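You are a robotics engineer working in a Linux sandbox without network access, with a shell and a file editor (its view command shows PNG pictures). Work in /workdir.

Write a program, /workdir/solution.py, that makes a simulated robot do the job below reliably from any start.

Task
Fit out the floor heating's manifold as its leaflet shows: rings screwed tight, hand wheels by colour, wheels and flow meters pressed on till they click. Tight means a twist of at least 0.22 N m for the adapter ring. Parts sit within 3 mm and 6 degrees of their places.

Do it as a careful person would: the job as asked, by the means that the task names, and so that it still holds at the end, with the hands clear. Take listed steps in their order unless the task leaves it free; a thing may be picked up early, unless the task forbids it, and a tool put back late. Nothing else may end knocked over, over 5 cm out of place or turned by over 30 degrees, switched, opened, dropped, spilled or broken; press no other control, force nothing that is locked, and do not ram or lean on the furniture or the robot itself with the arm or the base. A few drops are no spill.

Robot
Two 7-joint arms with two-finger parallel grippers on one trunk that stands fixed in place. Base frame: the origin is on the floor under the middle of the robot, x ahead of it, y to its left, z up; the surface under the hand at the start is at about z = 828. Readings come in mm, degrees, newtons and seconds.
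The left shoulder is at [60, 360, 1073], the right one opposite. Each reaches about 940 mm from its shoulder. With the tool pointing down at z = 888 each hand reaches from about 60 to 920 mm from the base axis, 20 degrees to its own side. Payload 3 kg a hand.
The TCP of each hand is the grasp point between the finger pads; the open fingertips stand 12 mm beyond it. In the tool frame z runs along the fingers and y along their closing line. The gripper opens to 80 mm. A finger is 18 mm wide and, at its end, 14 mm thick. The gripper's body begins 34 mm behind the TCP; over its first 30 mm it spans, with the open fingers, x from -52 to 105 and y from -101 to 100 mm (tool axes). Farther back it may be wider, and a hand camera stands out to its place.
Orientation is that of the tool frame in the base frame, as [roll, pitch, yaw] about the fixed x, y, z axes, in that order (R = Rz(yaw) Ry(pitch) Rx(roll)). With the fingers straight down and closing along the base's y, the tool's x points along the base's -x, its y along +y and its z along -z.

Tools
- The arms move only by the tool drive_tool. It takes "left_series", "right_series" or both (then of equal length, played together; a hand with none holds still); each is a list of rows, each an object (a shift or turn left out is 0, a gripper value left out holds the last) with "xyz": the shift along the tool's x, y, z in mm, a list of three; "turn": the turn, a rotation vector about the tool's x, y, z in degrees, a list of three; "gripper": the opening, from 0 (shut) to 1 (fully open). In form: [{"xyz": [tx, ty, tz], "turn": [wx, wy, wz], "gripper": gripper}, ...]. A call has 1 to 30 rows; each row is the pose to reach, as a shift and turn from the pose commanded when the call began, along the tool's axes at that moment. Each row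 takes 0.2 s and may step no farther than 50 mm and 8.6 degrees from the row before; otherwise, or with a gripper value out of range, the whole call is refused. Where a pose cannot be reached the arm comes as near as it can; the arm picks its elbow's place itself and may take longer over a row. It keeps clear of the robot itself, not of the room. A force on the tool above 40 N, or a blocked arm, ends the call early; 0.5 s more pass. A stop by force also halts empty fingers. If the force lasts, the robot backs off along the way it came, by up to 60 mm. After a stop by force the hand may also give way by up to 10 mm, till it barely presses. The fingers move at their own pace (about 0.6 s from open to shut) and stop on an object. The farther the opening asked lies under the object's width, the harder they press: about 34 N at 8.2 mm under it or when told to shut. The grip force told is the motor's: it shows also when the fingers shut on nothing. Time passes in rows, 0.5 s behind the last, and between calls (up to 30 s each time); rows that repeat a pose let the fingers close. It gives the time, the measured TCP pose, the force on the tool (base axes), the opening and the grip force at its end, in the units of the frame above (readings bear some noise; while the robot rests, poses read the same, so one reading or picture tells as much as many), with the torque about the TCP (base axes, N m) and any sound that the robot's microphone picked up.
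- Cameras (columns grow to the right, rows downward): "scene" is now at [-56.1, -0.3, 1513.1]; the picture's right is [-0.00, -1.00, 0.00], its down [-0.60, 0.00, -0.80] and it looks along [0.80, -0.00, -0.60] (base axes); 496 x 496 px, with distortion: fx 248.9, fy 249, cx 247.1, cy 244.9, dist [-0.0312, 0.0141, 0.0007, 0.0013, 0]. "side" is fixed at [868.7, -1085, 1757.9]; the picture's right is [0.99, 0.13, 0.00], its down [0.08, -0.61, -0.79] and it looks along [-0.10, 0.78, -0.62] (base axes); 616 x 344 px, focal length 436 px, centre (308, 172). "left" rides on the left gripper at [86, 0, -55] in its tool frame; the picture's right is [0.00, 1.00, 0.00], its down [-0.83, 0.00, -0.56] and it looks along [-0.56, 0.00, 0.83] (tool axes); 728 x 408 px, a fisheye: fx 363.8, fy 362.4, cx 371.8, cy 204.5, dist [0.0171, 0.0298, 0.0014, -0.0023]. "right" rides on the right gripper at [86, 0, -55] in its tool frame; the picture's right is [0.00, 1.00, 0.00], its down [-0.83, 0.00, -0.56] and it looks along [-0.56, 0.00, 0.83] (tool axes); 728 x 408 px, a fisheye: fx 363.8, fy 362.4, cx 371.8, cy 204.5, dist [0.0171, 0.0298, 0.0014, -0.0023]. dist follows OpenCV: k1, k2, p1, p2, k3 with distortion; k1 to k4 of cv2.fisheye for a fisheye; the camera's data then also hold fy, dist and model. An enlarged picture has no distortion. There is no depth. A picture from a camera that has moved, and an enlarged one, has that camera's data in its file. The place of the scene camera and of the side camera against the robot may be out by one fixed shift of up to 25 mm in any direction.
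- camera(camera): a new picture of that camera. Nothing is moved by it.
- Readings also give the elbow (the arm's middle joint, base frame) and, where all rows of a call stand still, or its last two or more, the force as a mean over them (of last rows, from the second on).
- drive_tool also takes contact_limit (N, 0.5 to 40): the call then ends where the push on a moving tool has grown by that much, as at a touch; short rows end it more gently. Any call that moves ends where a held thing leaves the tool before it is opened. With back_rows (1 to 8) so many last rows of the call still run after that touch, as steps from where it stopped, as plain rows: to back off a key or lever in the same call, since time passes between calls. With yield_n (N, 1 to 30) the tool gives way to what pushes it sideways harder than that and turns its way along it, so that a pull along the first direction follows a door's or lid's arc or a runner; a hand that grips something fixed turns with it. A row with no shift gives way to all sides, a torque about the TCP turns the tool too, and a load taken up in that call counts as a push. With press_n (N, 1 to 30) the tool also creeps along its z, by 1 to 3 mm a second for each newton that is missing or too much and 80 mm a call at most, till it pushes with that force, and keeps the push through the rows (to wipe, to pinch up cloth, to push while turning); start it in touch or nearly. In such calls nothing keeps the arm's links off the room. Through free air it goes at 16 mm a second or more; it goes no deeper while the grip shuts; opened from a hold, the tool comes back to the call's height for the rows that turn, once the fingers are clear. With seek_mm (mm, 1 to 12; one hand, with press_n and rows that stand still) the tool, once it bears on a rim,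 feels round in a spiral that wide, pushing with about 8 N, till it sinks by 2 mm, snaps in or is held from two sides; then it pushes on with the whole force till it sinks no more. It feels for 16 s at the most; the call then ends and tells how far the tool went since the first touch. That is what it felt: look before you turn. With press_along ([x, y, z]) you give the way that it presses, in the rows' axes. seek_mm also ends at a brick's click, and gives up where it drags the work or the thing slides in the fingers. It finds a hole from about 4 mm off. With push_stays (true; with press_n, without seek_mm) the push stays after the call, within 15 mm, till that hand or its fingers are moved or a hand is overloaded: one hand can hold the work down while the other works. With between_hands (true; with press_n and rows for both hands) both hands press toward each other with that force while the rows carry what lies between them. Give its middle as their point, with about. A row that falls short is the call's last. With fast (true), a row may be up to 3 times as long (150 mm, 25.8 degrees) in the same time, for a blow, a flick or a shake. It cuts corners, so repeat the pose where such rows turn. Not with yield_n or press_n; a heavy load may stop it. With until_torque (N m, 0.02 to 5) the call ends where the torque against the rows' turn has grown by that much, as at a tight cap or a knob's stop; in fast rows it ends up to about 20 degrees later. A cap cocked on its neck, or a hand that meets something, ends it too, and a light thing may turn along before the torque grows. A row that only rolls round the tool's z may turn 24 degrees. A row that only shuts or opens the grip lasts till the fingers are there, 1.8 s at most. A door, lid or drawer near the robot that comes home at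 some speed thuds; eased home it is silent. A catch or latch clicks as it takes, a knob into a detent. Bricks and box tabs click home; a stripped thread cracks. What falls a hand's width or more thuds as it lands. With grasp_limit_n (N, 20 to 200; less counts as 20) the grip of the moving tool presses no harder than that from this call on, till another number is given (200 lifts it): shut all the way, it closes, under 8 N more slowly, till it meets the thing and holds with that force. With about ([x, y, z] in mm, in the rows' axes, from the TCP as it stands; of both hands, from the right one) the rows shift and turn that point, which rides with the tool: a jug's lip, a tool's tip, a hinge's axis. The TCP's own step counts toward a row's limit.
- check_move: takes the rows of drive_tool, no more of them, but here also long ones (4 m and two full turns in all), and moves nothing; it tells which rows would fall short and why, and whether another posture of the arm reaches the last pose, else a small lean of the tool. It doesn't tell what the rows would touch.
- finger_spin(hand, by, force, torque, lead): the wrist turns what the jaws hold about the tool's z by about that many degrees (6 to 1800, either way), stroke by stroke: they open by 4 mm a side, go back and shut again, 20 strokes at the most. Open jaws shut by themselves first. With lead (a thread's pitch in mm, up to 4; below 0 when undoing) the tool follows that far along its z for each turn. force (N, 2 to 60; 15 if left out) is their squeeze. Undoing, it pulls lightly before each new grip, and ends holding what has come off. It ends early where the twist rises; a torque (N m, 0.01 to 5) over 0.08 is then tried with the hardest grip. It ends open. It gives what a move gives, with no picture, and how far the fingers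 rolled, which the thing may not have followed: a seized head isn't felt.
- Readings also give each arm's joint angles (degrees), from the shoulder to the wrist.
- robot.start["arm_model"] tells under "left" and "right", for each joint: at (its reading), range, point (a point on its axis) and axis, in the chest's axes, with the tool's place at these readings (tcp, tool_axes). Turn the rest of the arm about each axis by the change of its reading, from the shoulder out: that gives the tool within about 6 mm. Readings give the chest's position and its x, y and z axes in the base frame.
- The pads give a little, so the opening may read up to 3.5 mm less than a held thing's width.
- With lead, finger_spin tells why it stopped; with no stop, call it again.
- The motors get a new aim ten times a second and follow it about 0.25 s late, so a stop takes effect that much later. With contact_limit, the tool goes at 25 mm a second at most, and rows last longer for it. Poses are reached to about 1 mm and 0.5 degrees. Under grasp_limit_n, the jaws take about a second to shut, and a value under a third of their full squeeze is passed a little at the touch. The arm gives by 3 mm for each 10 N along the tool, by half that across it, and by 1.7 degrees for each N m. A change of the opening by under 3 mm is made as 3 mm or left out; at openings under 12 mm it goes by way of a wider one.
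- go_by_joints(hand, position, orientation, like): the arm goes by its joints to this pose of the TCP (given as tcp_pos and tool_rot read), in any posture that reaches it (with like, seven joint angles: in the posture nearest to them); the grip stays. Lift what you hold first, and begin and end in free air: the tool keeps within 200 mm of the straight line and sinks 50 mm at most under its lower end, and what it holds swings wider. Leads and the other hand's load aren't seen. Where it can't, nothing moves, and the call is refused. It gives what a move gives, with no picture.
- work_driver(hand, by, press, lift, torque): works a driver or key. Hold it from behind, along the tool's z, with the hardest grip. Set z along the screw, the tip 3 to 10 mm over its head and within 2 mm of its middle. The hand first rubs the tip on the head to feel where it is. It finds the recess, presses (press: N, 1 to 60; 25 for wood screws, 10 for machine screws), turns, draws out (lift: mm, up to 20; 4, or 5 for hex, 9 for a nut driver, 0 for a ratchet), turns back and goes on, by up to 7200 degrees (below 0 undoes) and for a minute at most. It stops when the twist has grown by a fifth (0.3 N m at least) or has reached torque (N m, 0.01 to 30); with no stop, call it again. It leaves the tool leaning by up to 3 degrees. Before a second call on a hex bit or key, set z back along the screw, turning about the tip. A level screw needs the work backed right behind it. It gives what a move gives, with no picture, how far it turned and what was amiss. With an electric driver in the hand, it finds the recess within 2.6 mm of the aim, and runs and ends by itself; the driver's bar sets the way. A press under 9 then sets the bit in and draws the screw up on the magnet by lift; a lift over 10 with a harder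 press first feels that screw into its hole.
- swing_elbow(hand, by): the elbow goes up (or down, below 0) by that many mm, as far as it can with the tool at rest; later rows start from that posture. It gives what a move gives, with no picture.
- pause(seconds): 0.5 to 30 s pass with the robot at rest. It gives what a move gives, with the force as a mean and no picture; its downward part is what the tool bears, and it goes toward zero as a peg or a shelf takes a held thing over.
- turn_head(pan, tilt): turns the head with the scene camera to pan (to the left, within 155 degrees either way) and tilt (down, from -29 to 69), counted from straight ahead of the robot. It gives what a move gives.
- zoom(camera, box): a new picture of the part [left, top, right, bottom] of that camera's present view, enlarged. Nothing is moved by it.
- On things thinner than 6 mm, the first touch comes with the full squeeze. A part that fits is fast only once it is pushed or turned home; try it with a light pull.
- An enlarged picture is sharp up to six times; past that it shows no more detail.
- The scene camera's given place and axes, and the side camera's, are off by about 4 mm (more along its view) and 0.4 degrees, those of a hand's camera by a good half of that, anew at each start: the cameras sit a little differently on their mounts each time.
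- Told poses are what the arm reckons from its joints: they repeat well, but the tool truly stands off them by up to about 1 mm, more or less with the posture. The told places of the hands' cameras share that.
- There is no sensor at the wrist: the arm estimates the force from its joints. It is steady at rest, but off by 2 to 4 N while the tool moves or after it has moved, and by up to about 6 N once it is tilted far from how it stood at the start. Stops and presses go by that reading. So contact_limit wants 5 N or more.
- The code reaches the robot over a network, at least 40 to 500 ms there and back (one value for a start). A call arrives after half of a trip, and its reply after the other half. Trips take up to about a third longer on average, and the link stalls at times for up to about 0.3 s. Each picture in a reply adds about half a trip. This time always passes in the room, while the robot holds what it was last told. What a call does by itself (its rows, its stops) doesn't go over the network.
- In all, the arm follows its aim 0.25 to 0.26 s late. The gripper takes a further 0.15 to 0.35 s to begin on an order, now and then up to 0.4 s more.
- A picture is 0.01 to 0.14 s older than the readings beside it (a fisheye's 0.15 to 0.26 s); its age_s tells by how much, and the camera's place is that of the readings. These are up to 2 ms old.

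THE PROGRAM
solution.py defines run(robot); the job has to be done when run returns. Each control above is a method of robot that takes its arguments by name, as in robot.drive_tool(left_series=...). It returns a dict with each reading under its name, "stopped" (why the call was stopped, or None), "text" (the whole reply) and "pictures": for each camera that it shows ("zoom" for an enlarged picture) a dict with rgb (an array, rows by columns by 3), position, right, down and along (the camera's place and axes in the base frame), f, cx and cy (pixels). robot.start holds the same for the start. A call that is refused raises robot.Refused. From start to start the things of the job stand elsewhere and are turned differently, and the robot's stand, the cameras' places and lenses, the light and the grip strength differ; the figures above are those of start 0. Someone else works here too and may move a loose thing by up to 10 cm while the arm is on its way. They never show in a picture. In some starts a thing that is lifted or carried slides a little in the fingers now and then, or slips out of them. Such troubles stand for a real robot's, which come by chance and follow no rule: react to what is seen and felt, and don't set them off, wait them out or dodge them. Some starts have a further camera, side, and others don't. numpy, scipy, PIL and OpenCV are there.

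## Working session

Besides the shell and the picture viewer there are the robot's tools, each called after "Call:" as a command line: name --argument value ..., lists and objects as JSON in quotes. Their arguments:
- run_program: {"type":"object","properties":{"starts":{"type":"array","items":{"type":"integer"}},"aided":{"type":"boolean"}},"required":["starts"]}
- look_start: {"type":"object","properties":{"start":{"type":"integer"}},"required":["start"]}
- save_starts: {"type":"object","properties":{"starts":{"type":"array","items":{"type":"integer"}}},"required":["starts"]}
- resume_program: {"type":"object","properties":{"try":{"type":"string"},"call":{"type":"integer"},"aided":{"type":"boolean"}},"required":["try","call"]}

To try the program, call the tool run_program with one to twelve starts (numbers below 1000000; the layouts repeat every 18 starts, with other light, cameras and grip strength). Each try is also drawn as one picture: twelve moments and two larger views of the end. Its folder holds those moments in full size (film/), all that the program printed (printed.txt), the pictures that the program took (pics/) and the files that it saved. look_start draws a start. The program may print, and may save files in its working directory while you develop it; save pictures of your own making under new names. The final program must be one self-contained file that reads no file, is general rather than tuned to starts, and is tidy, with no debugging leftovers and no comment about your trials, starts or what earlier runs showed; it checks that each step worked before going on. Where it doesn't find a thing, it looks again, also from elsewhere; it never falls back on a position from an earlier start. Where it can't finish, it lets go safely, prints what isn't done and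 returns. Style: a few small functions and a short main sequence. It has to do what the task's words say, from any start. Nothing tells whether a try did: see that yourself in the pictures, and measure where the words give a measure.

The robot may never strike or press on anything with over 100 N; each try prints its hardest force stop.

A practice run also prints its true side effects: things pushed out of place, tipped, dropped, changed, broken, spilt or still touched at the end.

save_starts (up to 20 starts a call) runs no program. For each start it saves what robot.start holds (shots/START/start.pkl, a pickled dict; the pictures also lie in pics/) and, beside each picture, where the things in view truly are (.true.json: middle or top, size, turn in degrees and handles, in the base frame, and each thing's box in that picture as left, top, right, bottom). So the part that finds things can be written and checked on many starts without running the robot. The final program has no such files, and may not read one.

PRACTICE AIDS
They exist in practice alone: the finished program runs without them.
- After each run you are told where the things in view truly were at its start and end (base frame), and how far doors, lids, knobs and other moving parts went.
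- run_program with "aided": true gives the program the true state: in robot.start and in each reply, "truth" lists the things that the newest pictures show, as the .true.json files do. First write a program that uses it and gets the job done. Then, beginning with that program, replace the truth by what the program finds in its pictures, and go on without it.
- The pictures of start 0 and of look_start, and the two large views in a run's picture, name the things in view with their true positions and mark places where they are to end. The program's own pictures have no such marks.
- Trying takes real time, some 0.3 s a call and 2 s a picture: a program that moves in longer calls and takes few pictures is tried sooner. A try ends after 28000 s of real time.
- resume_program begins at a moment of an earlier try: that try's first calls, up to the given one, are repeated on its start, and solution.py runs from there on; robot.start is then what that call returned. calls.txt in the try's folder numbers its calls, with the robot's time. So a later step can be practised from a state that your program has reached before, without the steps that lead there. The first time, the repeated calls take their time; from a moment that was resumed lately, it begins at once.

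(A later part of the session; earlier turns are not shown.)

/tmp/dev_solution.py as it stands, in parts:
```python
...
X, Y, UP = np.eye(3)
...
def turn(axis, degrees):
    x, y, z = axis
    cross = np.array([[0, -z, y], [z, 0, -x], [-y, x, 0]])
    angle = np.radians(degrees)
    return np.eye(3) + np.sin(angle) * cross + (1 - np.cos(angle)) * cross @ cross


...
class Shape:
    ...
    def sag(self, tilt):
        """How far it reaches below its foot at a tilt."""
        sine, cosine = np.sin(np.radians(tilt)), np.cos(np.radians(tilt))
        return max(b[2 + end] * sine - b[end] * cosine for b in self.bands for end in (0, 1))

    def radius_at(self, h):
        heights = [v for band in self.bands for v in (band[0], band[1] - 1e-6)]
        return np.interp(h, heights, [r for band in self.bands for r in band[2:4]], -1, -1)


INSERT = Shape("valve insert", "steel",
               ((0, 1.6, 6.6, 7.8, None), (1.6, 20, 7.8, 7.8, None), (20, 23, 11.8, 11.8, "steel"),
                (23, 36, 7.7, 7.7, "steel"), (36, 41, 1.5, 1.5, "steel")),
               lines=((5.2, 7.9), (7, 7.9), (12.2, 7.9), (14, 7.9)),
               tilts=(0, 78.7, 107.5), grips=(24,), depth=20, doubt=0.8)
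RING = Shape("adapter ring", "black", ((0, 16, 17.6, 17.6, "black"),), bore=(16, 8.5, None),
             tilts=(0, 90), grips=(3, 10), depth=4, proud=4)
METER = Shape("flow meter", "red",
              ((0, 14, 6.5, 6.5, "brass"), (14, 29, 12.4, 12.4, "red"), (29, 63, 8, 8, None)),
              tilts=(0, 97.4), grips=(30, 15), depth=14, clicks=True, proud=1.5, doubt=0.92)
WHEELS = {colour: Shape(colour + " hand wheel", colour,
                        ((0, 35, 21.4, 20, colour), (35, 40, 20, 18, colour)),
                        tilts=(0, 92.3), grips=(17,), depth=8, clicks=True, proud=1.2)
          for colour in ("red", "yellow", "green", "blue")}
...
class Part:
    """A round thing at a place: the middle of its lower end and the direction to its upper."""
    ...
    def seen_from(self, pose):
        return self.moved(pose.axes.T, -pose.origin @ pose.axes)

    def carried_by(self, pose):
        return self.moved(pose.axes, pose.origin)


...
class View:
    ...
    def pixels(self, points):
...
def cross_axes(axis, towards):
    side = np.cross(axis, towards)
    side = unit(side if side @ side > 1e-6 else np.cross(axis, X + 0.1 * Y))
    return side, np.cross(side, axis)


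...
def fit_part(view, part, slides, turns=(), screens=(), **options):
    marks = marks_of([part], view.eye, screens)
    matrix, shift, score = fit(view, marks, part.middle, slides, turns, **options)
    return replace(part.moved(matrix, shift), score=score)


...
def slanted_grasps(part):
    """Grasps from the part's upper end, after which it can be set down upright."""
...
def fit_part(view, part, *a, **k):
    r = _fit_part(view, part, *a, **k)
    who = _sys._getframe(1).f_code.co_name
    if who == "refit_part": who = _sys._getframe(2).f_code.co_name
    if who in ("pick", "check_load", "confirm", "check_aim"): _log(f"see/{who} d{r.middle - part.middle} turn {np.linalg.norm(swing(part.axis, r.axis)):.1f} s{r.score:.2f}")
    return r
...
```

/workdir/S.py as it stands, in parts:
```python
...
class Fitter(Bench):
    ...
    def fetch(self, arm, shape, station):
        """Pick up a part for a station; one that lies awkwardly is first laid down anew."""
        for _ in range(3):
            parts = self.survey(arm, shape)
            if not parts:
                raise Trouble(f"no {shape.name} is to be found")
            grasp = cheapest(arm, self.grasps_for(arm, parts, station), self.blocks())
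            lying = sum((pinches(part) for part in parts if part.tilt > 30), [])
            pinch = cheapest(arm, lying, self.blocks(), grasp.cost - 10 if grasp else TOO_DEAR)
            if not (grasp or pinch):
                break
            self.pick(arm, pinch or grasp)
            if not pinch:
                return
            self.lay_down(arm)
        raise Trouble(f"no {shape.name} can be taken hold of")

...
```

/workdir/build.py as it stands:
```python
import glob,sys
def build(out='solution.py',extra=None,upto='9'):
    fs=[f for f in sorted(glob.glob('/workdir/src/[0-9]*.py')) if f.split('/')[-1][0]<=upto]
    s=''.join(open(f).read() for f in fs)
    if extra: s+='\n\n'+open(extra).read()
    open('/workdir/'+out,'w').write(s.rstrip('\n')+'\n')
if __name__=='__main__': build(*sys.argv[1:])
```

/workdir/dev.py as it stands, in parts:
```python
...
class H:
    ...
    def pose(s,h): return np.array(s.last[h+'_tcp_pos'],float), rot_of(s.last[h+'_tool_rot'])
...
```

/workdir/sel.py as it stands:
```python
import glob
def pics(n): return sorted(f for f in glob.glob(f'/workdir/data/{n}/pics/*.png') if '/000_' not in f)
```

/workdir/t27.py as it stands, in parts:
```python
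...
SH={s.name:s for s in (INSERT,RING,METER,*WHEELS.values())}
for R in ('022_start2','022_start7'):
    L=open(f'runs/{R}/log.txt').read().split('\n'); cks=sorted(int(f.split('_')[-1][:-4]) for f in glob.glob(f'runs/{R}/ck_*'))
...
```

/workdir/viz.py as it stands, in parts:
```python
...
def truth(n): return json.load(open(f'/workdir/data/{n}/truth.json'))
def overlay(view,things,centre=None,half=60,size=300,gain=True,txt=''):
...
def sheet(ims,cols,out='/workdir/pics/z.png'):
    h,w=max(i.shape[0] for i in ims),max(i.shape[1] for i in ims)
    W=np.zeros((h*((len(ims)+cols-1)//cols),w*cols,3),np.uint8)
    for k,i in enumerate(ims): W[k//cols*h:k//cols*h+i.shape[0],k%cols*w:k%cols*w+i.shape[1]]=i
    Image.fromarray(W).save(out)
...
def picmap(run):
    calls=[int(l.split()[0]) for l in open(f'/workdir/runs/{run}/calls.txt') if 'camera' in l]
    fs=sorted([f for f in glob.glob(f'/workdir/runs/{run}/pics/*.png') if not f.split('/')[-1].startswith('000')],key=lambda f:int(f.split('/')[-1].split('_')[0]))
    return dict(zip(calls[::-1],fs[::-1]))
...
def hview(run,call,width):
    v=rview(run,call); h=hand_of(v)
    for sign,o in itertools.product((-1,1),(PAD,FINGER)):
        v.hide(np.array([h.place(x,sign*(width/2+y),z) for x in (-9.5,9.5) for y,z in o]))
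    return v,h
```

```bash
cd /workdir && cat > exp.py <<'EOF'
np.set_printoptions(precision=1, suppress=True, linewidth=200)
def run(robot):
    def tell(tag,r):
        c=robot.camera(camera='left')
        print(tag,r['clock'],r['left_tcp_pos'],r['left_width'],[ (np.round(t['centre'],1).tolist(),round(t['yaw']),t.get('tilt')) for t in c['truth'] if 'insert' in t['name']])
    r=robot.start
    tell('start',r)
    tell('shut',robot.drive_tool(left_series=[{"gripper":0}]*2,grasp_limit_n=34))
    R=Rotation.from_euler('xyz',r['left_tool_rot'],degrees=True).as_matrix()
    tell('lift',robot.drive_tool(left_series=[{"xyz":(R[2]*h).tolist()} for h in (32,65,65)]))
    tell('carry',robot.drive_tool(left_series=[{"xyz":(R[1]*-h).tolist()} for h in (40,80,120,160,160)]))
    tell('carry',robot.drive_tool(left_series=[{"xyz":(R[1]*h).tolist()} for h in (40,80,120,160,160)]))
EOF
python3 build.py solution.py exp.py
```

```text
(no output)
```

Call:
resume_program --try "runs/025_start20" --call 84 --aided true

```text
start 20: the program ran to its end; ended at 145 s after 9 calls; force stops 0; side effects: mf insert2 is still touched; picture: runs/027_start20/film.png
truly, at the start (base frame, mm): heating manifold middle [782.0, -80.0, 868.0], turned -92.0 degrees; valve insert middle [781.0, 328.0, 852.0], turned 116.0 degrees; valve insert middle [853.0, 158.0, 852.0], turned 46.0 degrees; valve insert middle [775.0, 208.0, 852.0], turned 152.0 degrees; valve insert middle [789.0, 138.0, 852.0], turned -88.0 degrees; adapter ring middle [694.0, 346.0, 840.0], turned -152.0 degrees; red hand wheel middle [716.0, -312.0, 852.0], turned 104.0 degrees; flow meter middle [844.0, -440.0, 844.0], turned 127.0 degrees; adapter ring middle [769.0, 278.0, 840.0], turned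 77.0 degrees; yellow hand wheel middle [819.0, -375.0, 852.0], turned -91.0 degrees; flow meter middle [784.0, -492.0, 863.0], turned -91.0 degrees; adapter ring middle [702.0, 227.0, 840.0], turned 61.0 degrees; green hand wheel middle [700.0, -382.0, 852.0], turned 4.0 degrees; flow meter middle [744.0, -439.0, 863.0], turned -91.0 degrees; adapter ring middle [724.0, 150.0, 840.0], turned -89.0 degrees; blue hand wheel middle [790.0, -293.0, 852.0], turned -39.0 degrees
truly, at the end (base frame, mm): heating manifold middle [758.0, -80.0, 868.0], turned -93.0 degrees; valve insert middle [725.0, 323.0, 844.0], turned 103.0 degrees; valve insert middle [853.0, 158.0, 852.0], turned 46.0 degrees; valve insert middle [786.0, 206.0, 918.0], turned 163.0 degrees; valve insert middle [796.0, -175.0, 908.0], turned -116.0 degrees; adapter ring middle [691.0, 348.0, 840.0], turned -153.0 degrees; red hand wheel middle [716.0, -312.0, 852.0], turned 104.0 degrees; flow meter middle [844.0, -440.0, 844.0], turned 127.0 degrees; adapter ring middle [769.0, 278.0, 840.0], turned 77.0 degrees; yellow hand wheel middle [819.0, -375.0, 852.0], turned -91.0 degrees; flow meter middle [784.0, -492.0, 863.0], turned -91.0 degrees; adapter ring middle [702.0, 227.0, 840.0], turned 61.0 degrees; green hand wheel middle [700.0, -382.0, 852.0], turned 4.0 degrees; flow meter middle [744.0, -439.0, 863.0], turned -91.0 degrees; adapter ring middle [724.0, 150.0, 840.0], turned -89.0 degrees; blue hand wheel middle [790.0, -293.0, 852.0], turned -39.0 degrees
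start 139.3 [774.5, 208.5, 869.9] 31.6 [([725.0, 323.0, 844.0], 103, 78), ([853.0, 158.0, 852.0], 46, 0), ([775.0, 208.0, 852.0], 152, 0), ([796.0, -175.0, 908.0], -116, 0)]
shut 140.7 [774.3, 208.6, 870.6] 13.6 [([725.0, 323.0, 844.0], 103, 78), ([853.0, 158.0, 852.0], 46, 0), ([786.0, 207.0, 853.0], 163, 9), ([796.0, -175.0, 908.0], -116, 0)]
lift 141.9 [774.1, 208.5, 935.2] 13.6 [([725.0, 323.0, 844.0], 103, 78), ([853.0, 158.0, 852.0], 46, 0), ([785.0, 206.0, 918.0], 163, 9), ([796.0, -175.0, 908.0], -116, 0)]
carry 143.6 [774.2, 48.3, 934.9] 13.6 [([725.0, 323.0, 844.0], 103, 78), ([853.0, 158.0, 852.0], 46, 0), ([785.0, 46.0, 917.0], 163, 9), ([796.0, -175.0, 908.0], -116, 0)]
carry 145.3 [774.6, 208.7, 935.3] 13.6 [([725.0, 323.0, 844.0], 103, 78), ([853.0, 158.0, 852.0], 46, 0), ([786.0, 206.0, 918.0], 163, 9), ([796.0, -175.0, 908.0], -116, 0)]
```

```bash
cd /workdir && grep -E "^\[.{9}\] fit |pick |check_load|check_aim|feel_to True|since the first|TROUBLE|confirm|set_jaws 0" runs/025_start22/log.txt | sed -E 's/\* drive_tool.*(went since the first touch: [^]]*\]).*/\1/' | cut -c1-130 | grep -v "see/pick"; awk '/done step 10/{f=1} /done step 12/{f=0} f' runs/025_start22/log.txt | cut -c1-230
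```

```text
[  24   47] fit valve insert 3
[  26   48]   pick left <opt 1.2 at [750.1 317.1 869.6] h-0 lean12 span15+16>
[  36   63]     set_jaws 0 w13.9 F[1.  0.4 0.6]
[  39   67]     see/check_load d[ 1.1 -0.4 -0.1] turn 0.1 s0.81
[  44   72]     see/check_load d[-0.4  0.2 -0.4] turn 1.2 s0.83
[  44   72]     see/check_aim d[0.  1.7 0. ] turn 0.0 s1.84
[  45   74]     feel_to True miss [0.5 0.6 6.9] F[ 0.9 -0.3  0.5]
[  50   81]   see/confirm d[-0.5  0.2  0. ] turn 0.0 s0.91
[  50   81] fit valve insert 2
[  52   85]   pick left <opt 1.3 at [674.  405.5 869.6] h-0 lean12 span15+16>
[  62   99]     set_jaws 0 w13.9 F[-0.3 -0.4  2.5]
[  65  103]     see/check_load d[ 0.3 -0.1  0. ] turn 1.0 s1.10
[  68  106]     see/check_load d[-0.1  0.  -0. ] turn 0.3 s0.86
[  68  106]     see/check_aim d[-0.5  0.   0. ] turn 0.0 s1.88
[  69  108]     feel_to True miss [ 0.2 -0.3  7.2] F[0.1 0.  1.6]
[  74  115]   see/confirm d[-0.5  1.   0. ] turn 0.0 s0.96
[  74  115] fit valve insert 1
[  76  118]   pick left <opt 1.3 at [711.1 294.  869.6] h-0 lean12 span15+16>
[  86  132]     set_jaws 0 w13.9 F[0.1 0.3 2.4]
[  89  136]     see/check_load d[ 0.3 -0.1 -0.3] turn 0.9 s1.12
[  93  140]     see/check_load d[ 0.  -0.  -0.2] turn 0.9 s0.77
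[  93  140]     see/check_aim d[ 0.2 -0.6  0. ] turn 0.0 s1.82
[  94  142]     feel_to True miss [ 0.1 -1.   7. ] F[0.6 0.7 1.6]
[  99  149]   see/confirm d[0.1 0.3 0. ] turn 0.0 s1.00
[  99  149] fit valve insert 0
[ 101  152]   pick left <opt 1.3 at [737.9 452.3 869.6] h-24 lean12 span15+16>
[ 109  166]     set_jaws 0 w13.9 F[0.9 0.3 1.9]
[ 112  170]     see/check_load d[ 1.2 -0.2 -0. ] turn 1.1 s0.96
[ 117  175]     see/check_load d[-0.3  0.  -0.2] turn 0.3 s0.75
[ 117  175]     see/check_aim d[ 0.  -0.5  0. ] turn 0.0 s1.81
[ 118  177]     feel_to True miss [ 0.  -0.2  7.3] F[-0.3 -0.1  1.1]
[ 123  184]   see/confirm d[ 0.2 -0.7  0. ] turn 0.0 s0.86
[ 123  184] fit adapter ring 3
[ 125  187]   pick left <opt 0.0 at [618.8 357.3 847. ] h-0 lean0 span35+16>
[ 133  199]     set_jaws 0 w34.3 F[-0.5 -0.1  0.4]
[ 136  204]     see/check_load d[ 0.2 -0.1  1.4] turn 2.2 s1.43
[ 140  208]     see/check_load d[ 0.2 -0.1 -0.6] turn 0.0 s1.50
[ 140  208]     see/check_aim d[-3.8  1.2  0. ] turn 0.0 s1.71
[ 141  210]     feel_to True miss [-0.  -0.2 12.2] F[ 1.1 -0.1 -0.3]
[ 142  224]     went since the first touch: [-2.5, -0.2, -0.1]
[ 147  230]   see/confirm d[ 1.4 -0.2  0. ] turn 0.0 s1.54
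[ 147  230] fit adapter ring 2
[ 149  234]   pick left <opt 0.0 at [618.4 421.7 847. ] h-0 lean0 span35+16>
[ 159  249]     set_jaws 0 w34.3 F[ 0.6 -0.8 -0.2]
[ 162  253]     see/check_load d[ 0.1 -0.   0.1] turn 2.0 s1.43
[ 167  259]     see/check_load d[ 0.1 -0.  -0.1] turn 0.3 s1.55
[ 167  259]     see/check_aim d[-3.5  1.   0. ] turn 0.0 s1.67
[ 168  260]     feel_to True miss [ 0.5 -0.5  7.6] F[ 0.7 -0.1  1.6]
[ 173  266]   see/confirm d[ 0.  -0.1  0. ] turn 0.0 s1.49
[ 173  266] fit adapter ring 1
[ 175  270]   pick left <opt 0.2 at [655.6 295.5 847. ] h-60 lean0 span35+16>
[ 183  283]     set_jaws 0 w34.3 F[ 0.5 -0.5 -0.1]
[ 186  287]     see/check_load d[-1.1  0.2 -2. ] turn 2.6 s1.27
[ 191  292]     see/check_load d[ 1.6 -0.3 -0.9] turn 0.3 s1.57
[ 191  292]     see/check_aim d[0.2 0.  0. ] turn 0.0 s1.50
[ 192  294]     feel_to True miss [ 1.   0.  15.6] F[-0.3  0.2  0.9]
[ 193  297]     went since the first touch: [-1.6, -0.6, -7.1]
[ 198  303]   see/confirm d[-0.2 -0.2  0. ] turn 0.0 s1.49
[ 198  303] fit adapter ring 0
[ 200  306]   pick left <opt 1.6 at [661.2 479.8 848.6] h60 lean12 span35+16>
[ 206  316]     set_jaws 0 w34.3 F[-0.3  0.   0.1]
[ 209  321]     see/check_load d[ 0.7 -0.1 -0.1] turn 1.2 s1.58
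[ 214  327]     see/check_load d[-0.6  0.1 -0.6] turn 0.6 s1.47
[ 214  327]     see/check_aim d[0.8 1.  0. ] turn 0.0 s1.35
[ 215  328]     feel_to True miss [-0.3  0.4  8.1] F[ 0.4 -0.3  2.1]
[ 220  334]   see/confirm d[-0.1  0.1  0. ] turn 0.0 s1.51
[ 389  684] fit red hand wheel 0
[ 391  688]   pick right <opt 1.4 at [ 615.4 -145.2  863.6] h-0 lean24 span41+16>
[ 399  700]     set_jaws 0 w41.1 F[ 1.1 -1.8  0.3]
[ 402  704]     see/check_load d[-0.  -0.   1.3] turn 0.4 s1.42
[ 406  709]     see/check_load d[0. 0. 0.] turn 0.3 s1.51
[ 407  710]     feel_to True miss [ 0.5 -0.3 13.8] F[-0.1 -0.8  2.5]
[ 408  728]     went since the first touch: [0.5, 0.9, 0.0]
[ 418  740]   see/confirm d[-0.9 -0.2  0. ] turn 0.0 s1.70
[ 418  740] fit yellow hand wheel 1
[ 420  744]   pick right <opt 0.4 at [ 718.7 -220.7  862.6] h12 lean12 span41+16>
[ 430  758]     set_jaws 0 w42.2 F[ 0.5 -1.   2.1]
[ 433  763]     see/check_load d[-0.1 -0.1  0.1] turn 1.3 s1.29
[ 438  769]     see/check_load d[-0.2 -0.2  0.7] turn 0.4 s1.08
[ 439  771]     feel_to True miss [ 0.  -0.   6.1] F[-0.8 -0.7  3.2]
[ 452  786]   see/confirm d[-0.2 -0.1  0. ] turn 0.0 s1.52
[ 452  786] fit green hand wheel 2
[ 454  789]   pick right <opt 0.0 at [ 615.2 -218.4  861. ] h24 lean0 span41+16>
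[ 461  800]     set_jaws 0 w41.5 F[-0.3 -0.7  2. ]
[ 464  804]     see/check_load d[-0.2 -0.2  0.8] turn 0.4 s1.50
[ 469  810]     see/check_load d[-0.4 -0.4  0. ] turn 0.4 s1.45
[ 470  812]     feel_to True miss [-0.2  0.8  6.9] F[1. 1. 3.]
[ 482  825]   see/confirm d[-0.8  0.2  0. ] turn 0.0 s1.77
[ 482  825] fit blue hand wheel 3
[ 484  829]   pick right <opt 0.0 at [ 719.6 -147.2  861. ] h12 lean0 span41+16>
[ 494  844]     set_jaws 0 w42.2 F[-0.8 -0.6  2.2]
[ 497  848]     see/check_load d[0.3 0.3 1.2] turn 1.0 s1.64
[ 502  853]     see/check_load d[ 0.   0.  -0.4] turn 0.3 s1.62
[ 503  855]     feel_to True miss [0.1 0.7 6.9] F[-0.4  1.3  3.5]
[ 514  867]   see/confirm d[-0.3  0.2  0. ] turn 0.0 s1.89
[ 514  867] fit flow meter 0
[ 516  870]   pick right <opt 0.1 at [ 651.5 -320.2  848.3] h-36 lean0 span25+14>
[ 526  885]     set_jaws 0 w23.8 F[1.  0.6 3.1]
[ 529  888]     see/check_load d[ 1.9 -0.   0. ] turn 2.0 s1.36
[ 537  901]   pick right <opt 8.1 at [ 624.  -176.   850.7] h166 lean46 span16+16>
[ 548  921]     set_jaws 0 w15.0 F[-1.5 -0.3  3.3]
[ 552  928]     see/check_load d[2.3 1.3 0.4] turn 1.9 s1.22
[ 557  935]     see/check_load d[ 2.3  1.3 -0.1] turn 1.6 s1.33
[ 558  937]     feel_to True miss [ 0.1  0.5 21. ] F[-0.4 -1.   3.8]
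[ 559  941]     went since the first touch: [-0.7, 0.6, -11.5]
[ 569  953]   see/confirm d[0.2 0.1 0. ] turn 0.0 s1.56
[ 569  953] fit flow meter 1
[ 571  957]   pick right <opt 5.5 at [ 582.7 -286.1  853.1] h57 lean12 span25+14>
[ 581  973]     set_jaws 0 w23.5 F[-0.3  0.3  1.3]
[ 584  977]     see/check_load d[ 0.5 -0.  -1.6] turn 3.4 s1.17
[ 588  989]     feel_to True miss [0.  0.5 0.5] F[-1.1 -0.9  3.5]
[ 594  999]   pick right <opt 8.0 at [ 654.  -238.3  850.6] h159 lean52 span16+16>
[ 603 1016]     set_jaws 0 w15.0 F[-0.8 -0.5  1.9]
[ 607 1024]     see/check_load d[ 3.5  2.  -1.1] turn 0.3 s1.20
[ 612 1031]     see/check_load d[0.8 0.5 0.1] turn 0.5 s1.21
[ 613 1033]     feel_to True miss [-0.1 -0.  21.9] F[ 0.7 -0.1  3. ]
[ 614 1037]     went since the first touch: [2.0, 2.6, -13.8]
[ 625 1051]   see/confirm d[-0.1  0.2  0. ] turn 0.0 s1.88
[ 625 1051] fit flow meter 2
[ 627 1055]   pick right <opt 12.5 at [ 707.3 -348.9  853.1] h10 lean12 span25+14>
[ 636 1068]     set_jaws 0 w23.8 F[-1.6 -0.2  1.3]
[ 639 1071]     see/check_load d[ 0.9 -0.  -1.8] turn 2.0 s1.29
[ 649 1093]   pick right <opt 8.0 at [ 657.6 -230.8  850.6] h166 lean52 span16+16>
[ 659 1111]     set_jaws 0 w15.0 F[-0.2 -0.3  1.7]
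[ 663 1119]     see/check_load d[ 3.6  1.3 -0.8] turn 0.3 s1.22
[ 667 1126]     see/check_load d[ 1.4  1.6 -0.4] turn 1.0 s1.14
[ 667 1126]     TROUBLE the flow meter has slid in the fingers
[ 668 1127] fit flow meter 2
[ 670 1131]     see/check_load d[-0.1 -0.   0.1] turn 0.6 s1.30
[ 675 1137]     see/check_load d[ 0.4  0.2 -0. ] turn 1.6 s1.25
[ 676 1139]     feel_to True miss [-0.5  0.1 22.6] F[-1.3  0.3  3.2]
[ 677 1145]     went since the first touch: [4.2, 0.4, -13.9]
[ 688 1159]   see/confirm d[-0.1  0.2  0. ] turn 0.0 s1.88
[ 688 1159] fit flow meter 3
[ 690 1162]   pick right <opt 13.2 at [ 742.4 -302.5  851.8] h-14 lean12 span63+14>
[ 700 1176]     set_jaws 0 w62.2 F[-1.7 -0.2  2.1]
[ 703 1179]     see/check_load d[ 1.5 -0.  -0.5] turn 0.0 s1.21
[ 706 1187]     feel_to True miss [ 0.  -0.1  5. ] F[-3.4  0.7  2.5]
[ 711 1193]   pick right <opt 8.1 at [ 636.7 -192.5  850.7] h-137 lean46 span16+16>
[ 720 1209]     set_jaws 0 w14.6 F[ 0.5 -2.   3.9]
[ 724 1218]     see/check_load d[ 1.8  1.5 -0.5] turn 3.0 s1.30
[ 724 1218]     TROUBLE the right hand finds no room to fit the flow meter
[ 724 1218] fit flow meter 3
[ 724 1218]     TROUBLE the right hand finds no room to fit the flow meter
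[ 724 1218] fit flow meter 3
[ 724 1218]     TROUBLE the right hand finds no room to fit the flow meter
[ 724 1218] fit flow meter 3
[ 724 1218]     TROUBLE the right hand finds no room to fit the flow meter
[ 724 1218] fit flow meter 3
[ 724 1218]     TROUBLE the right hand finds no room to fit the flow meter
[ 724 1218] fit flow meter 3
[ 724 1218]     TROUBLE the right hand finds no room to fit the flow meter
[ 726 1222]   see/check_load d[ 1.9  0.  -2.2] turn 2.6 s1.33
[ 726 1222]   TROUBLE the right hand finds no room to lay the flow meter down
[ 728 1233]   see/check_load d[ 1.1 -0.  -0.5] turn 0.4 s1.33
[ 728 1233]   TROUBLE the right hand finds no room to lay the flow meter down
[ 731 1246]   see/check_load d[ 0.4  0.2 -0.4] turn 0.7 s1.35
[ 731 1246]   TROUBLE the right hand finds no room to lay the flow meter down
[ 733 1258]   see/check_load d[-0.6  0.2  0.2] turn 0.6 s1.51
[ 733 1258]   TROUBLE the right hand finds no room to lay the flow meter down
[ 735 1270]   see/check_load d[-0.1  0.   0.7] turn 0.6 s1.41
[ 735 1270]   TROUBLE the right hand finds no room to lay the flow meter down
[ 737 1281]   see/check_load d[-0.3 -0.1  0.6] turn 0.2 s1.52
[ 737 1281]   TROUBLE the right hand finds no room to lay the flow meter down
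[ 220  334] -- done step 10
[ 220  334] screw_tight 0
[ 220  334]   choose screw the ring <opt 0.6 at [738.2 173.2 918.5] h20 lean0 span35+11>
[ 222  336]   view_manifold <[696.2  79.8 828. ] y-0.0 s1.58>
[ 222  336]   choose screw the ring <opt 0.6 at [738.3 172.8 918.5] h20 lean0 span35+11>
[ 227  344]   feel_to False miss [-0.5  0.7 -0.8] F[ 0.2 -0.5  0.8]
[ 258  413]   * drive_tool [737.8, 172.4, 914.8] [179.9, 1.5, -118.1] F [-0.9, 2.0, 2.1] M [0.01, -0.02, 0.14] w 34.3 g 27.5 stopped in row 3 (left hand): the torque grew by the amount asked; the commanded pose is now the measured
[ 262  419]   set_jaws 46 w45.9 F[ 0.6 -0.8  1. ]
[ 263  421] -- done step 11
[ 263  421] screw_tight 1
[ 263  421]   choose screw the ring <opt 0.3 at [738.3 110.8 918.5] h-20 lean0 span35+11>
[ 265  423]   view_manifold <[695.7  79.7 828. ] y-0.3 s1.65>
[ 265  423]   choose screw the ring <opt 0.3 at [737.9 110.5 918.5] h-20 lean0 span35+11>
[ 270  431]   feel_to False miss [0.4 0.4 0.6] F[ 0.5 -0.1  1.4]
[ 300  500]   * drive_tool [737.7, 110.8, 913.9] [-179.5, 0.6, -157.7] F [2.0, 0.0, 0.7] M [0.16, 0.13, -0.31] w 35.4 g 28.0 stopped in row 2 (left hand): the torque grew by the amount asked; the commanded pose is now the measured
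[ 304  506]   set_jaws 46 w45.9 F[0.7 0.7 0.2]
```

```bash
cd /workdir && cat > t19.py <<'EOF'
from viz import *
run='025_start22'
def nominal_lying(lean,z):
    t=97.4; ax=turn(Y,t)@UP; part=Part(METER,np.array([0,0,832+METER.sag(t)]),ax)
    os_=slanted_grasps(part)
    o=min(os_,key=lambda o:abs(o.pose.lean-lean)+abs(o.pose.origin[2]-z)+o.cost*.05+10*abs(o.pose.axes[2,1])+5*(o.held.axis[0]>0))
    return o.held
ims=[]
if __name__=='__main__':
  for call,lean,z,w in ((552,46,850.7,15),(557,46,850.7,15),(607,52,850.6,15),(612,52,850.6,15),(663,52,850.6,15),(724,46,850.7,14.6)):
    v,h=hview(run,call,w); n=nominal_lying(lean,z); p=n.carried_by(h); x,y,z=h.axes.T
    s0=fit_part(v,p,[0.3*x,0.3*z]).score
    best=fit_part(v,p,[6*x,6*z],[12*y]); best=fit_part(v,best,[2*x,2*z],[3*y])
    b=best.seen_from(h)
    print(call,n.foot,f'{s0:.2f} -> {best.score:.2f}',b.middle-n.middle,np.degrees(np.arctan2(*(-n.axis[[0,2]]))).round(1),np.degrees(np.arctan2(*(-b.axis[[0,2]]))).round(1))
    ims+= [overlay(v,[p],p.middle,42,400,txt=f'{call} nominal {s0:.2f}'),overlay(v,[best],p.middle,42,400,txt=f'best {best.score:.2f}')]
  sheet(ims,4)
EOF
python3 t19.py
```

```text
552 [29.28  0.   34.63] 1.15 -> 1.30 [-4.23 -0.    4.41] 51.0 52.3
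557 [29.28  0.   34.63] 1.10 -> 1.33 [-3.55 -0.    2.88] 51.0 50.0
607 [25.81  0.   37.62] 0.94 -> 1.23 [-3.8  -0.    2.47] 45.0 46.0
612 [25.81  0.   37.62] 1.00 -> 1.35 [-5.64 -0.    5.55] 45.0 48.9
663 [25.81  0.   37.62] 1.12 -> 1.40 [-4.   -0.    3.39] 45.0 45.0
724 [29.28  0.   34.63] 1.11 -> 1.36 [-2.88  0.    2.88] 51.0 50.5
```

View /workdir/pics/z.png

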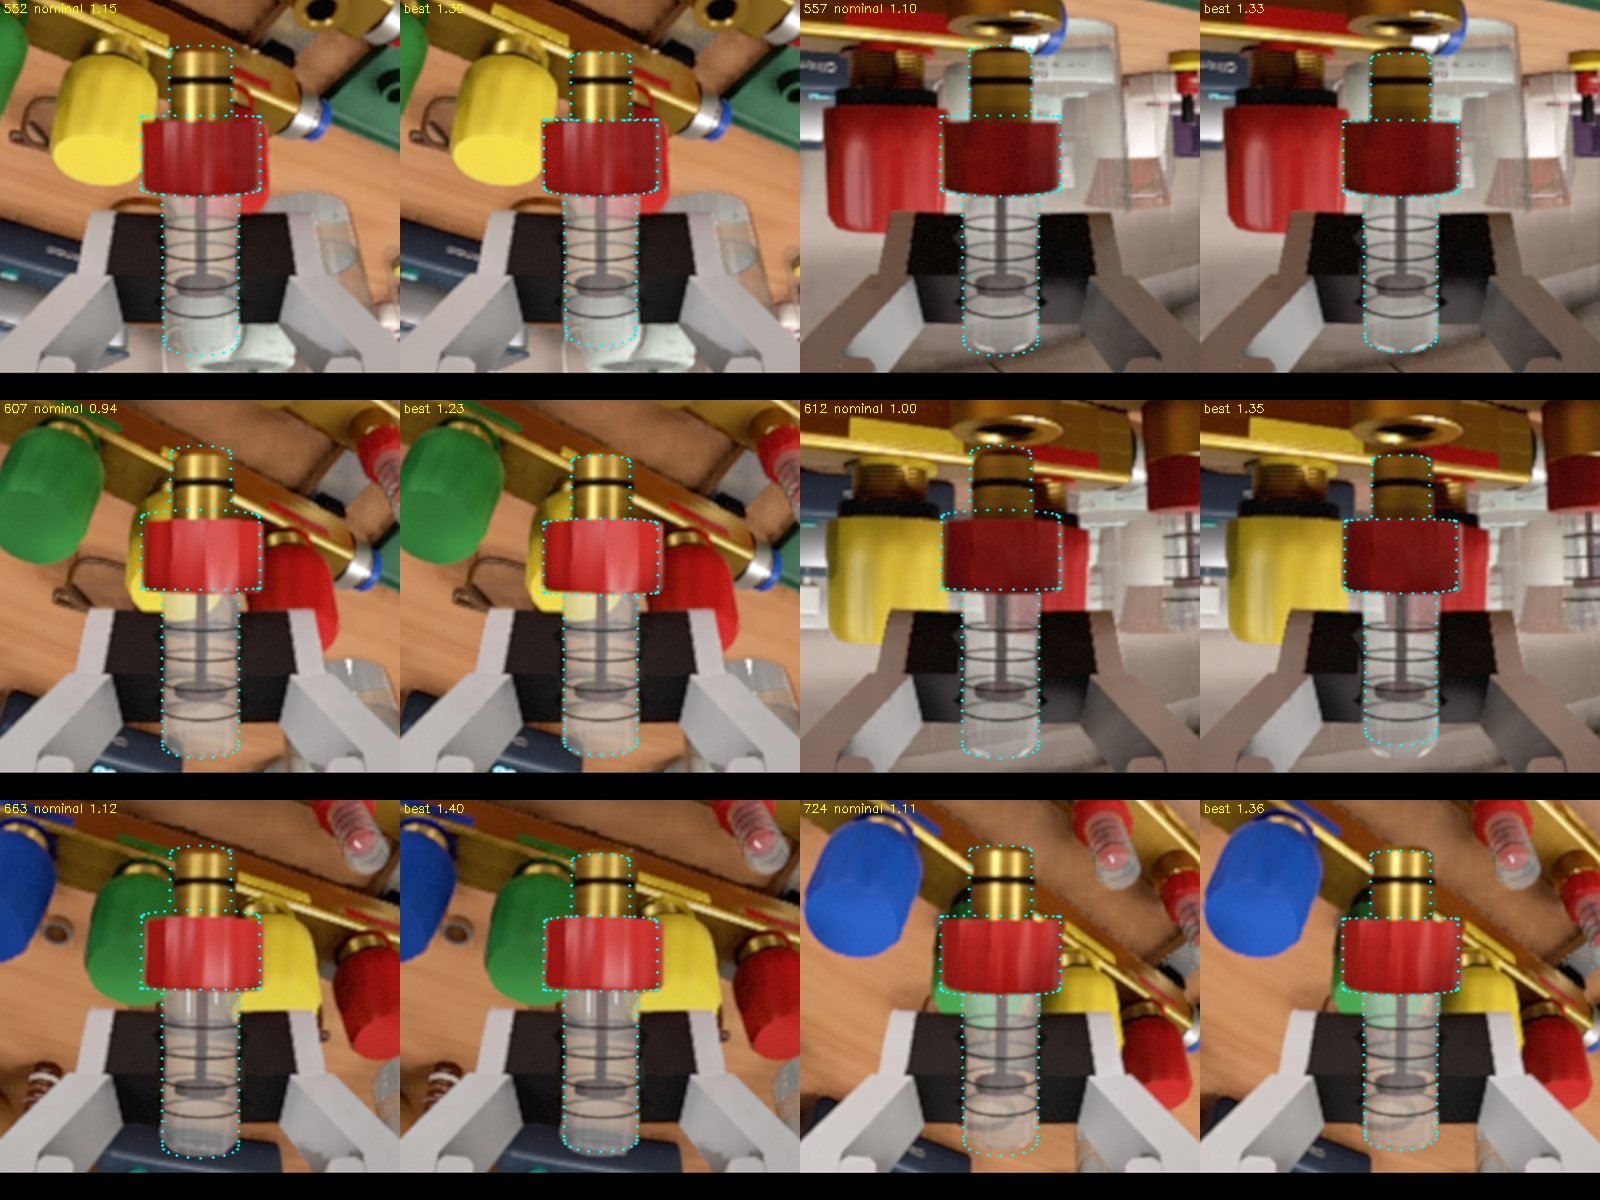

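```bash
cd /workdir && python3 - <<'EOF'
from t19 import *
print({t['name']:t['size'] for t in truth(0)})
def rect(v,p,k=9,R=16,H=(-3,67),rfront=None):
    side,front=cross_axes(p.axis,v.eye-p.middle)
    hs=np.arange(H[1],H[0],-1/k); us=np.arange(-R,R,1/k)
    U,Hh=np.meshgrid(us,hs); r=np.maximum(p.shape.radius_at(np.clip(Hh,0.01,p.shape.height-.01)),0)
    D=(v.eye-p.middle)@front
    depth=np.sqrt(np.maximum(r*r-U*U,0))
    P=p.foot+Hh[...,None]*p.axis+U[...,None]*side+depth[...,None]*front
    uv=v.pixels(P).astype(np.float32); im=(cv2.remap(v.rgb,uv,None,cv2.INTER_CUBIC).clip(0,1)**.7*255).astype(np.uint8)
    for h in range(0,H[1],1): 
        y=int((H[1]-h)*k); cv2.line(im,(0,y),(14 if h%5==0 else 6,y),(0,255,255)); cv2.line(im,(int(R*k)-2,y),(int(R*k)+(6 if h%5==0 else 2),y),(0,255,255))
        if h%5==0: cv2.putText(im,str(h),(15,y+4),0,.35,(255,255,0))
    return im
ims=[]
for call,lean,z,w in ((557,46,850.7,15),(612,52,850.6,15),(663,52,850.6,15),(724,46,850.7,14.6)):
    v,h=hview(run,call,w); p=nominal_lying(lean,z).carried_by(h); ims.append(rect(v,p,12))
sheet(ims,4)
EOF
```

```text
{'heating manifold': [316.0, 156.0, 80.0], 'valve insert': [24.0, 24.0, 41.0], 'adapter ring': [35.0, 35.0, 16.0], 'red hand wheel': [43.0, 43.0, 40.0], 'flow meter': [25.0, 25.0, 63.0], 'yellow hand wheel': [43.0, 43.0, 40.0], 'green hand wheel': [43.0, 43.0, 40.0], 'blue hand wheel': [43.0, 43.0, 40.0]}
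```

View /workdir/pics/z.png

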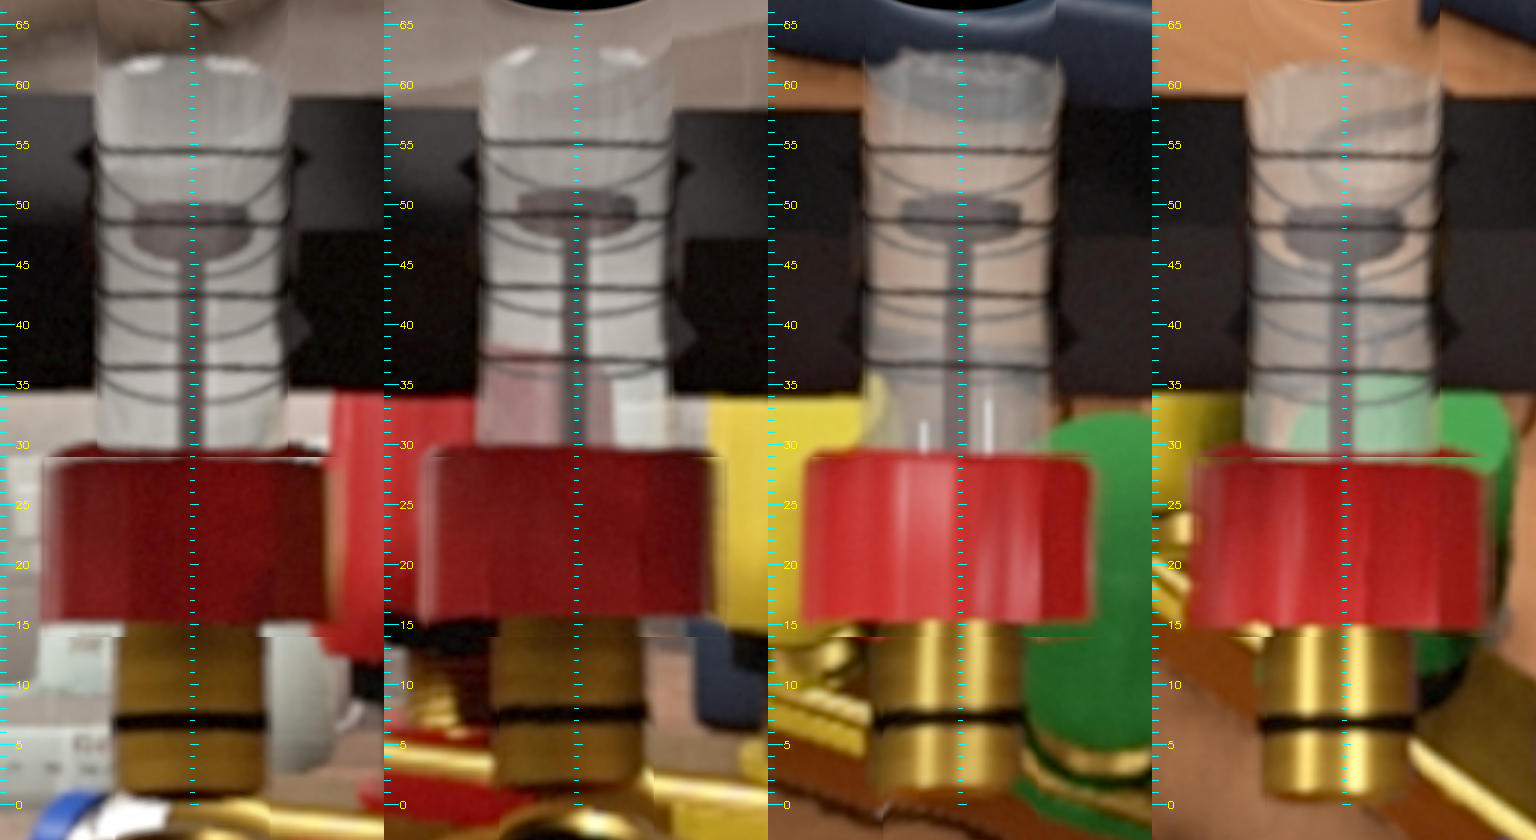

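```bash
cd /workdir && cat > t20.py <<'EOF'
from viz import *
import re
SH={s.name:s for s in (INSERT,RING,METER,*WHEELS.values())}
def dataset():
    out=[]
    for run in ('025_start22','022_start7','022_start2','025_start20','019_start0'):
        cur=None; shape=None
        try: lines=open(f'runs/{run}/log.txt').read().split('\n')
        except FileNotFoundError: continue
        for l in lines:
            m=re.match(r'\[ *(\d+) +\d+\] +(.*)',l)
            if not m: continue
            n,t=int(m[1]),m[2]
            if t.startswith('fit '): shape=SH[t[4:-2]]
            m=re.match(r'pick \w+ <opt \S+ at \[ *(\S+) +(\S+) +(\S+) *\] h(\S+) lean(\d+) span(\d+)',t)
            if m: cur=dict(z=float(m[3]),lean=int(m[5]),span=int(m[6]),shape=shape.name,pinch=False,ok=True)
            if t.startswith('lay_down') and cur: cur['pinch']=True
            m=re.match(r'set_jaws 0 w(\S+)',t)
            if m and cur: cur['w']=float(m[1])
            if t.startswith('see/check_load') and cur and not cur['pinch'] and 'w' in cur: out.append(dict(cur,run=run,call=n))
    return out
def nominal(d,grips):
    shape=SH[d['shape']]; best=None
    for t in shape.tilts:
        part=Part(replace(shape,grips=grips),np.array([0,0,832+{0:0,97.4:10.5}.get(t,shape.sag(t))]),turn(Y,t)@UP)
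        for o in slanted_grasps(part):
            c=abs(o.pose.lean-d['lean'])+abs(o.pose.origin[2]-d['z'])+o.cost*.05+10*abs(o.pose.axes[2,1])+5*(o.held.axis[0]>0)
            if best is None or c<best[0]: best=c,replace(o.held,shape=shape),t
    return best
OLD={'valve insert':(24,),'adapter ring':(3,10),'flow meter':(30,15)}
if __name__=='__main__':
    D=[]
    for d in dataset():
        c,n,t=nominal(d,OLD.get(d['shape'],(17,)))
        if d['call'] not in picmap(d['run']): continue
        d.update(foot=n.foot,axis=n.axis,c=c,t=t); D.append(d)
        print(d['run'],d['call'],d['shape'],d['lean'],d['z'],round(c,1),t)
    pickle.dump(D,open('held.pkl','wb'))
EOF
python3 -c "
from viz import *
print(METER.sag(97.4))"; python3 t20.py | awk '{print $1,$3,$4,$(NF-3),$(NF-1),$NF}' | sort | uniq -c
```

```text
16.047491883451187
      2 022_start2 adapter ring 12 0.0 0
      4 022_start2 adapter ring 12 0.2 0
      2 022_start2 adapter ring 24 0.0 0
      2 022_start2 adapter ring 36 0.2 0
      4 022_start2 valve insert 12 0.0 0
      2 022_start2 valve insert 24 0.0 0
      2 022_start2 valve insert 34 0.3 78.7
      2 022_start2 valve insert 36 0.0 0
      8 022_start7 adapter ring 0 0.0 0
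      2 022_start7 blue hand 12 0.0 0
      6 022_start7 flow meter 0 0.0 0
      2 022_start7 flow meter 52 1.8 97.4
      2 022_start7 green hand 12 0.0 0
      2 022_start7 red hand 0 0.0 0
      8 022_start7 valve insert 12 0.0 0
      4 022_start7 yellow hand 12 0.0 0
      9 025_start20 valve insert 24 0.0 0
      2 025_start20 valve insert 36 0.0 0
      6 025_start22 adapter ring 0 0.0 0
      2 025_start22 adapter ring 12 0.0 0
      2 025_start22 blue hand 0 0.0 0
      3 025_start22 flow meter 46 4.2 97.4
      6 025_start22 flow meter 52 4.3 97.4
      2 025_start22 green hand 0 0.0 0
      2 025_start22 red hand 24 0.0 0
      8 025_start22 valve insert 12 0.0 0
      2 025_start22 yellow hand 12 0.0 0
```

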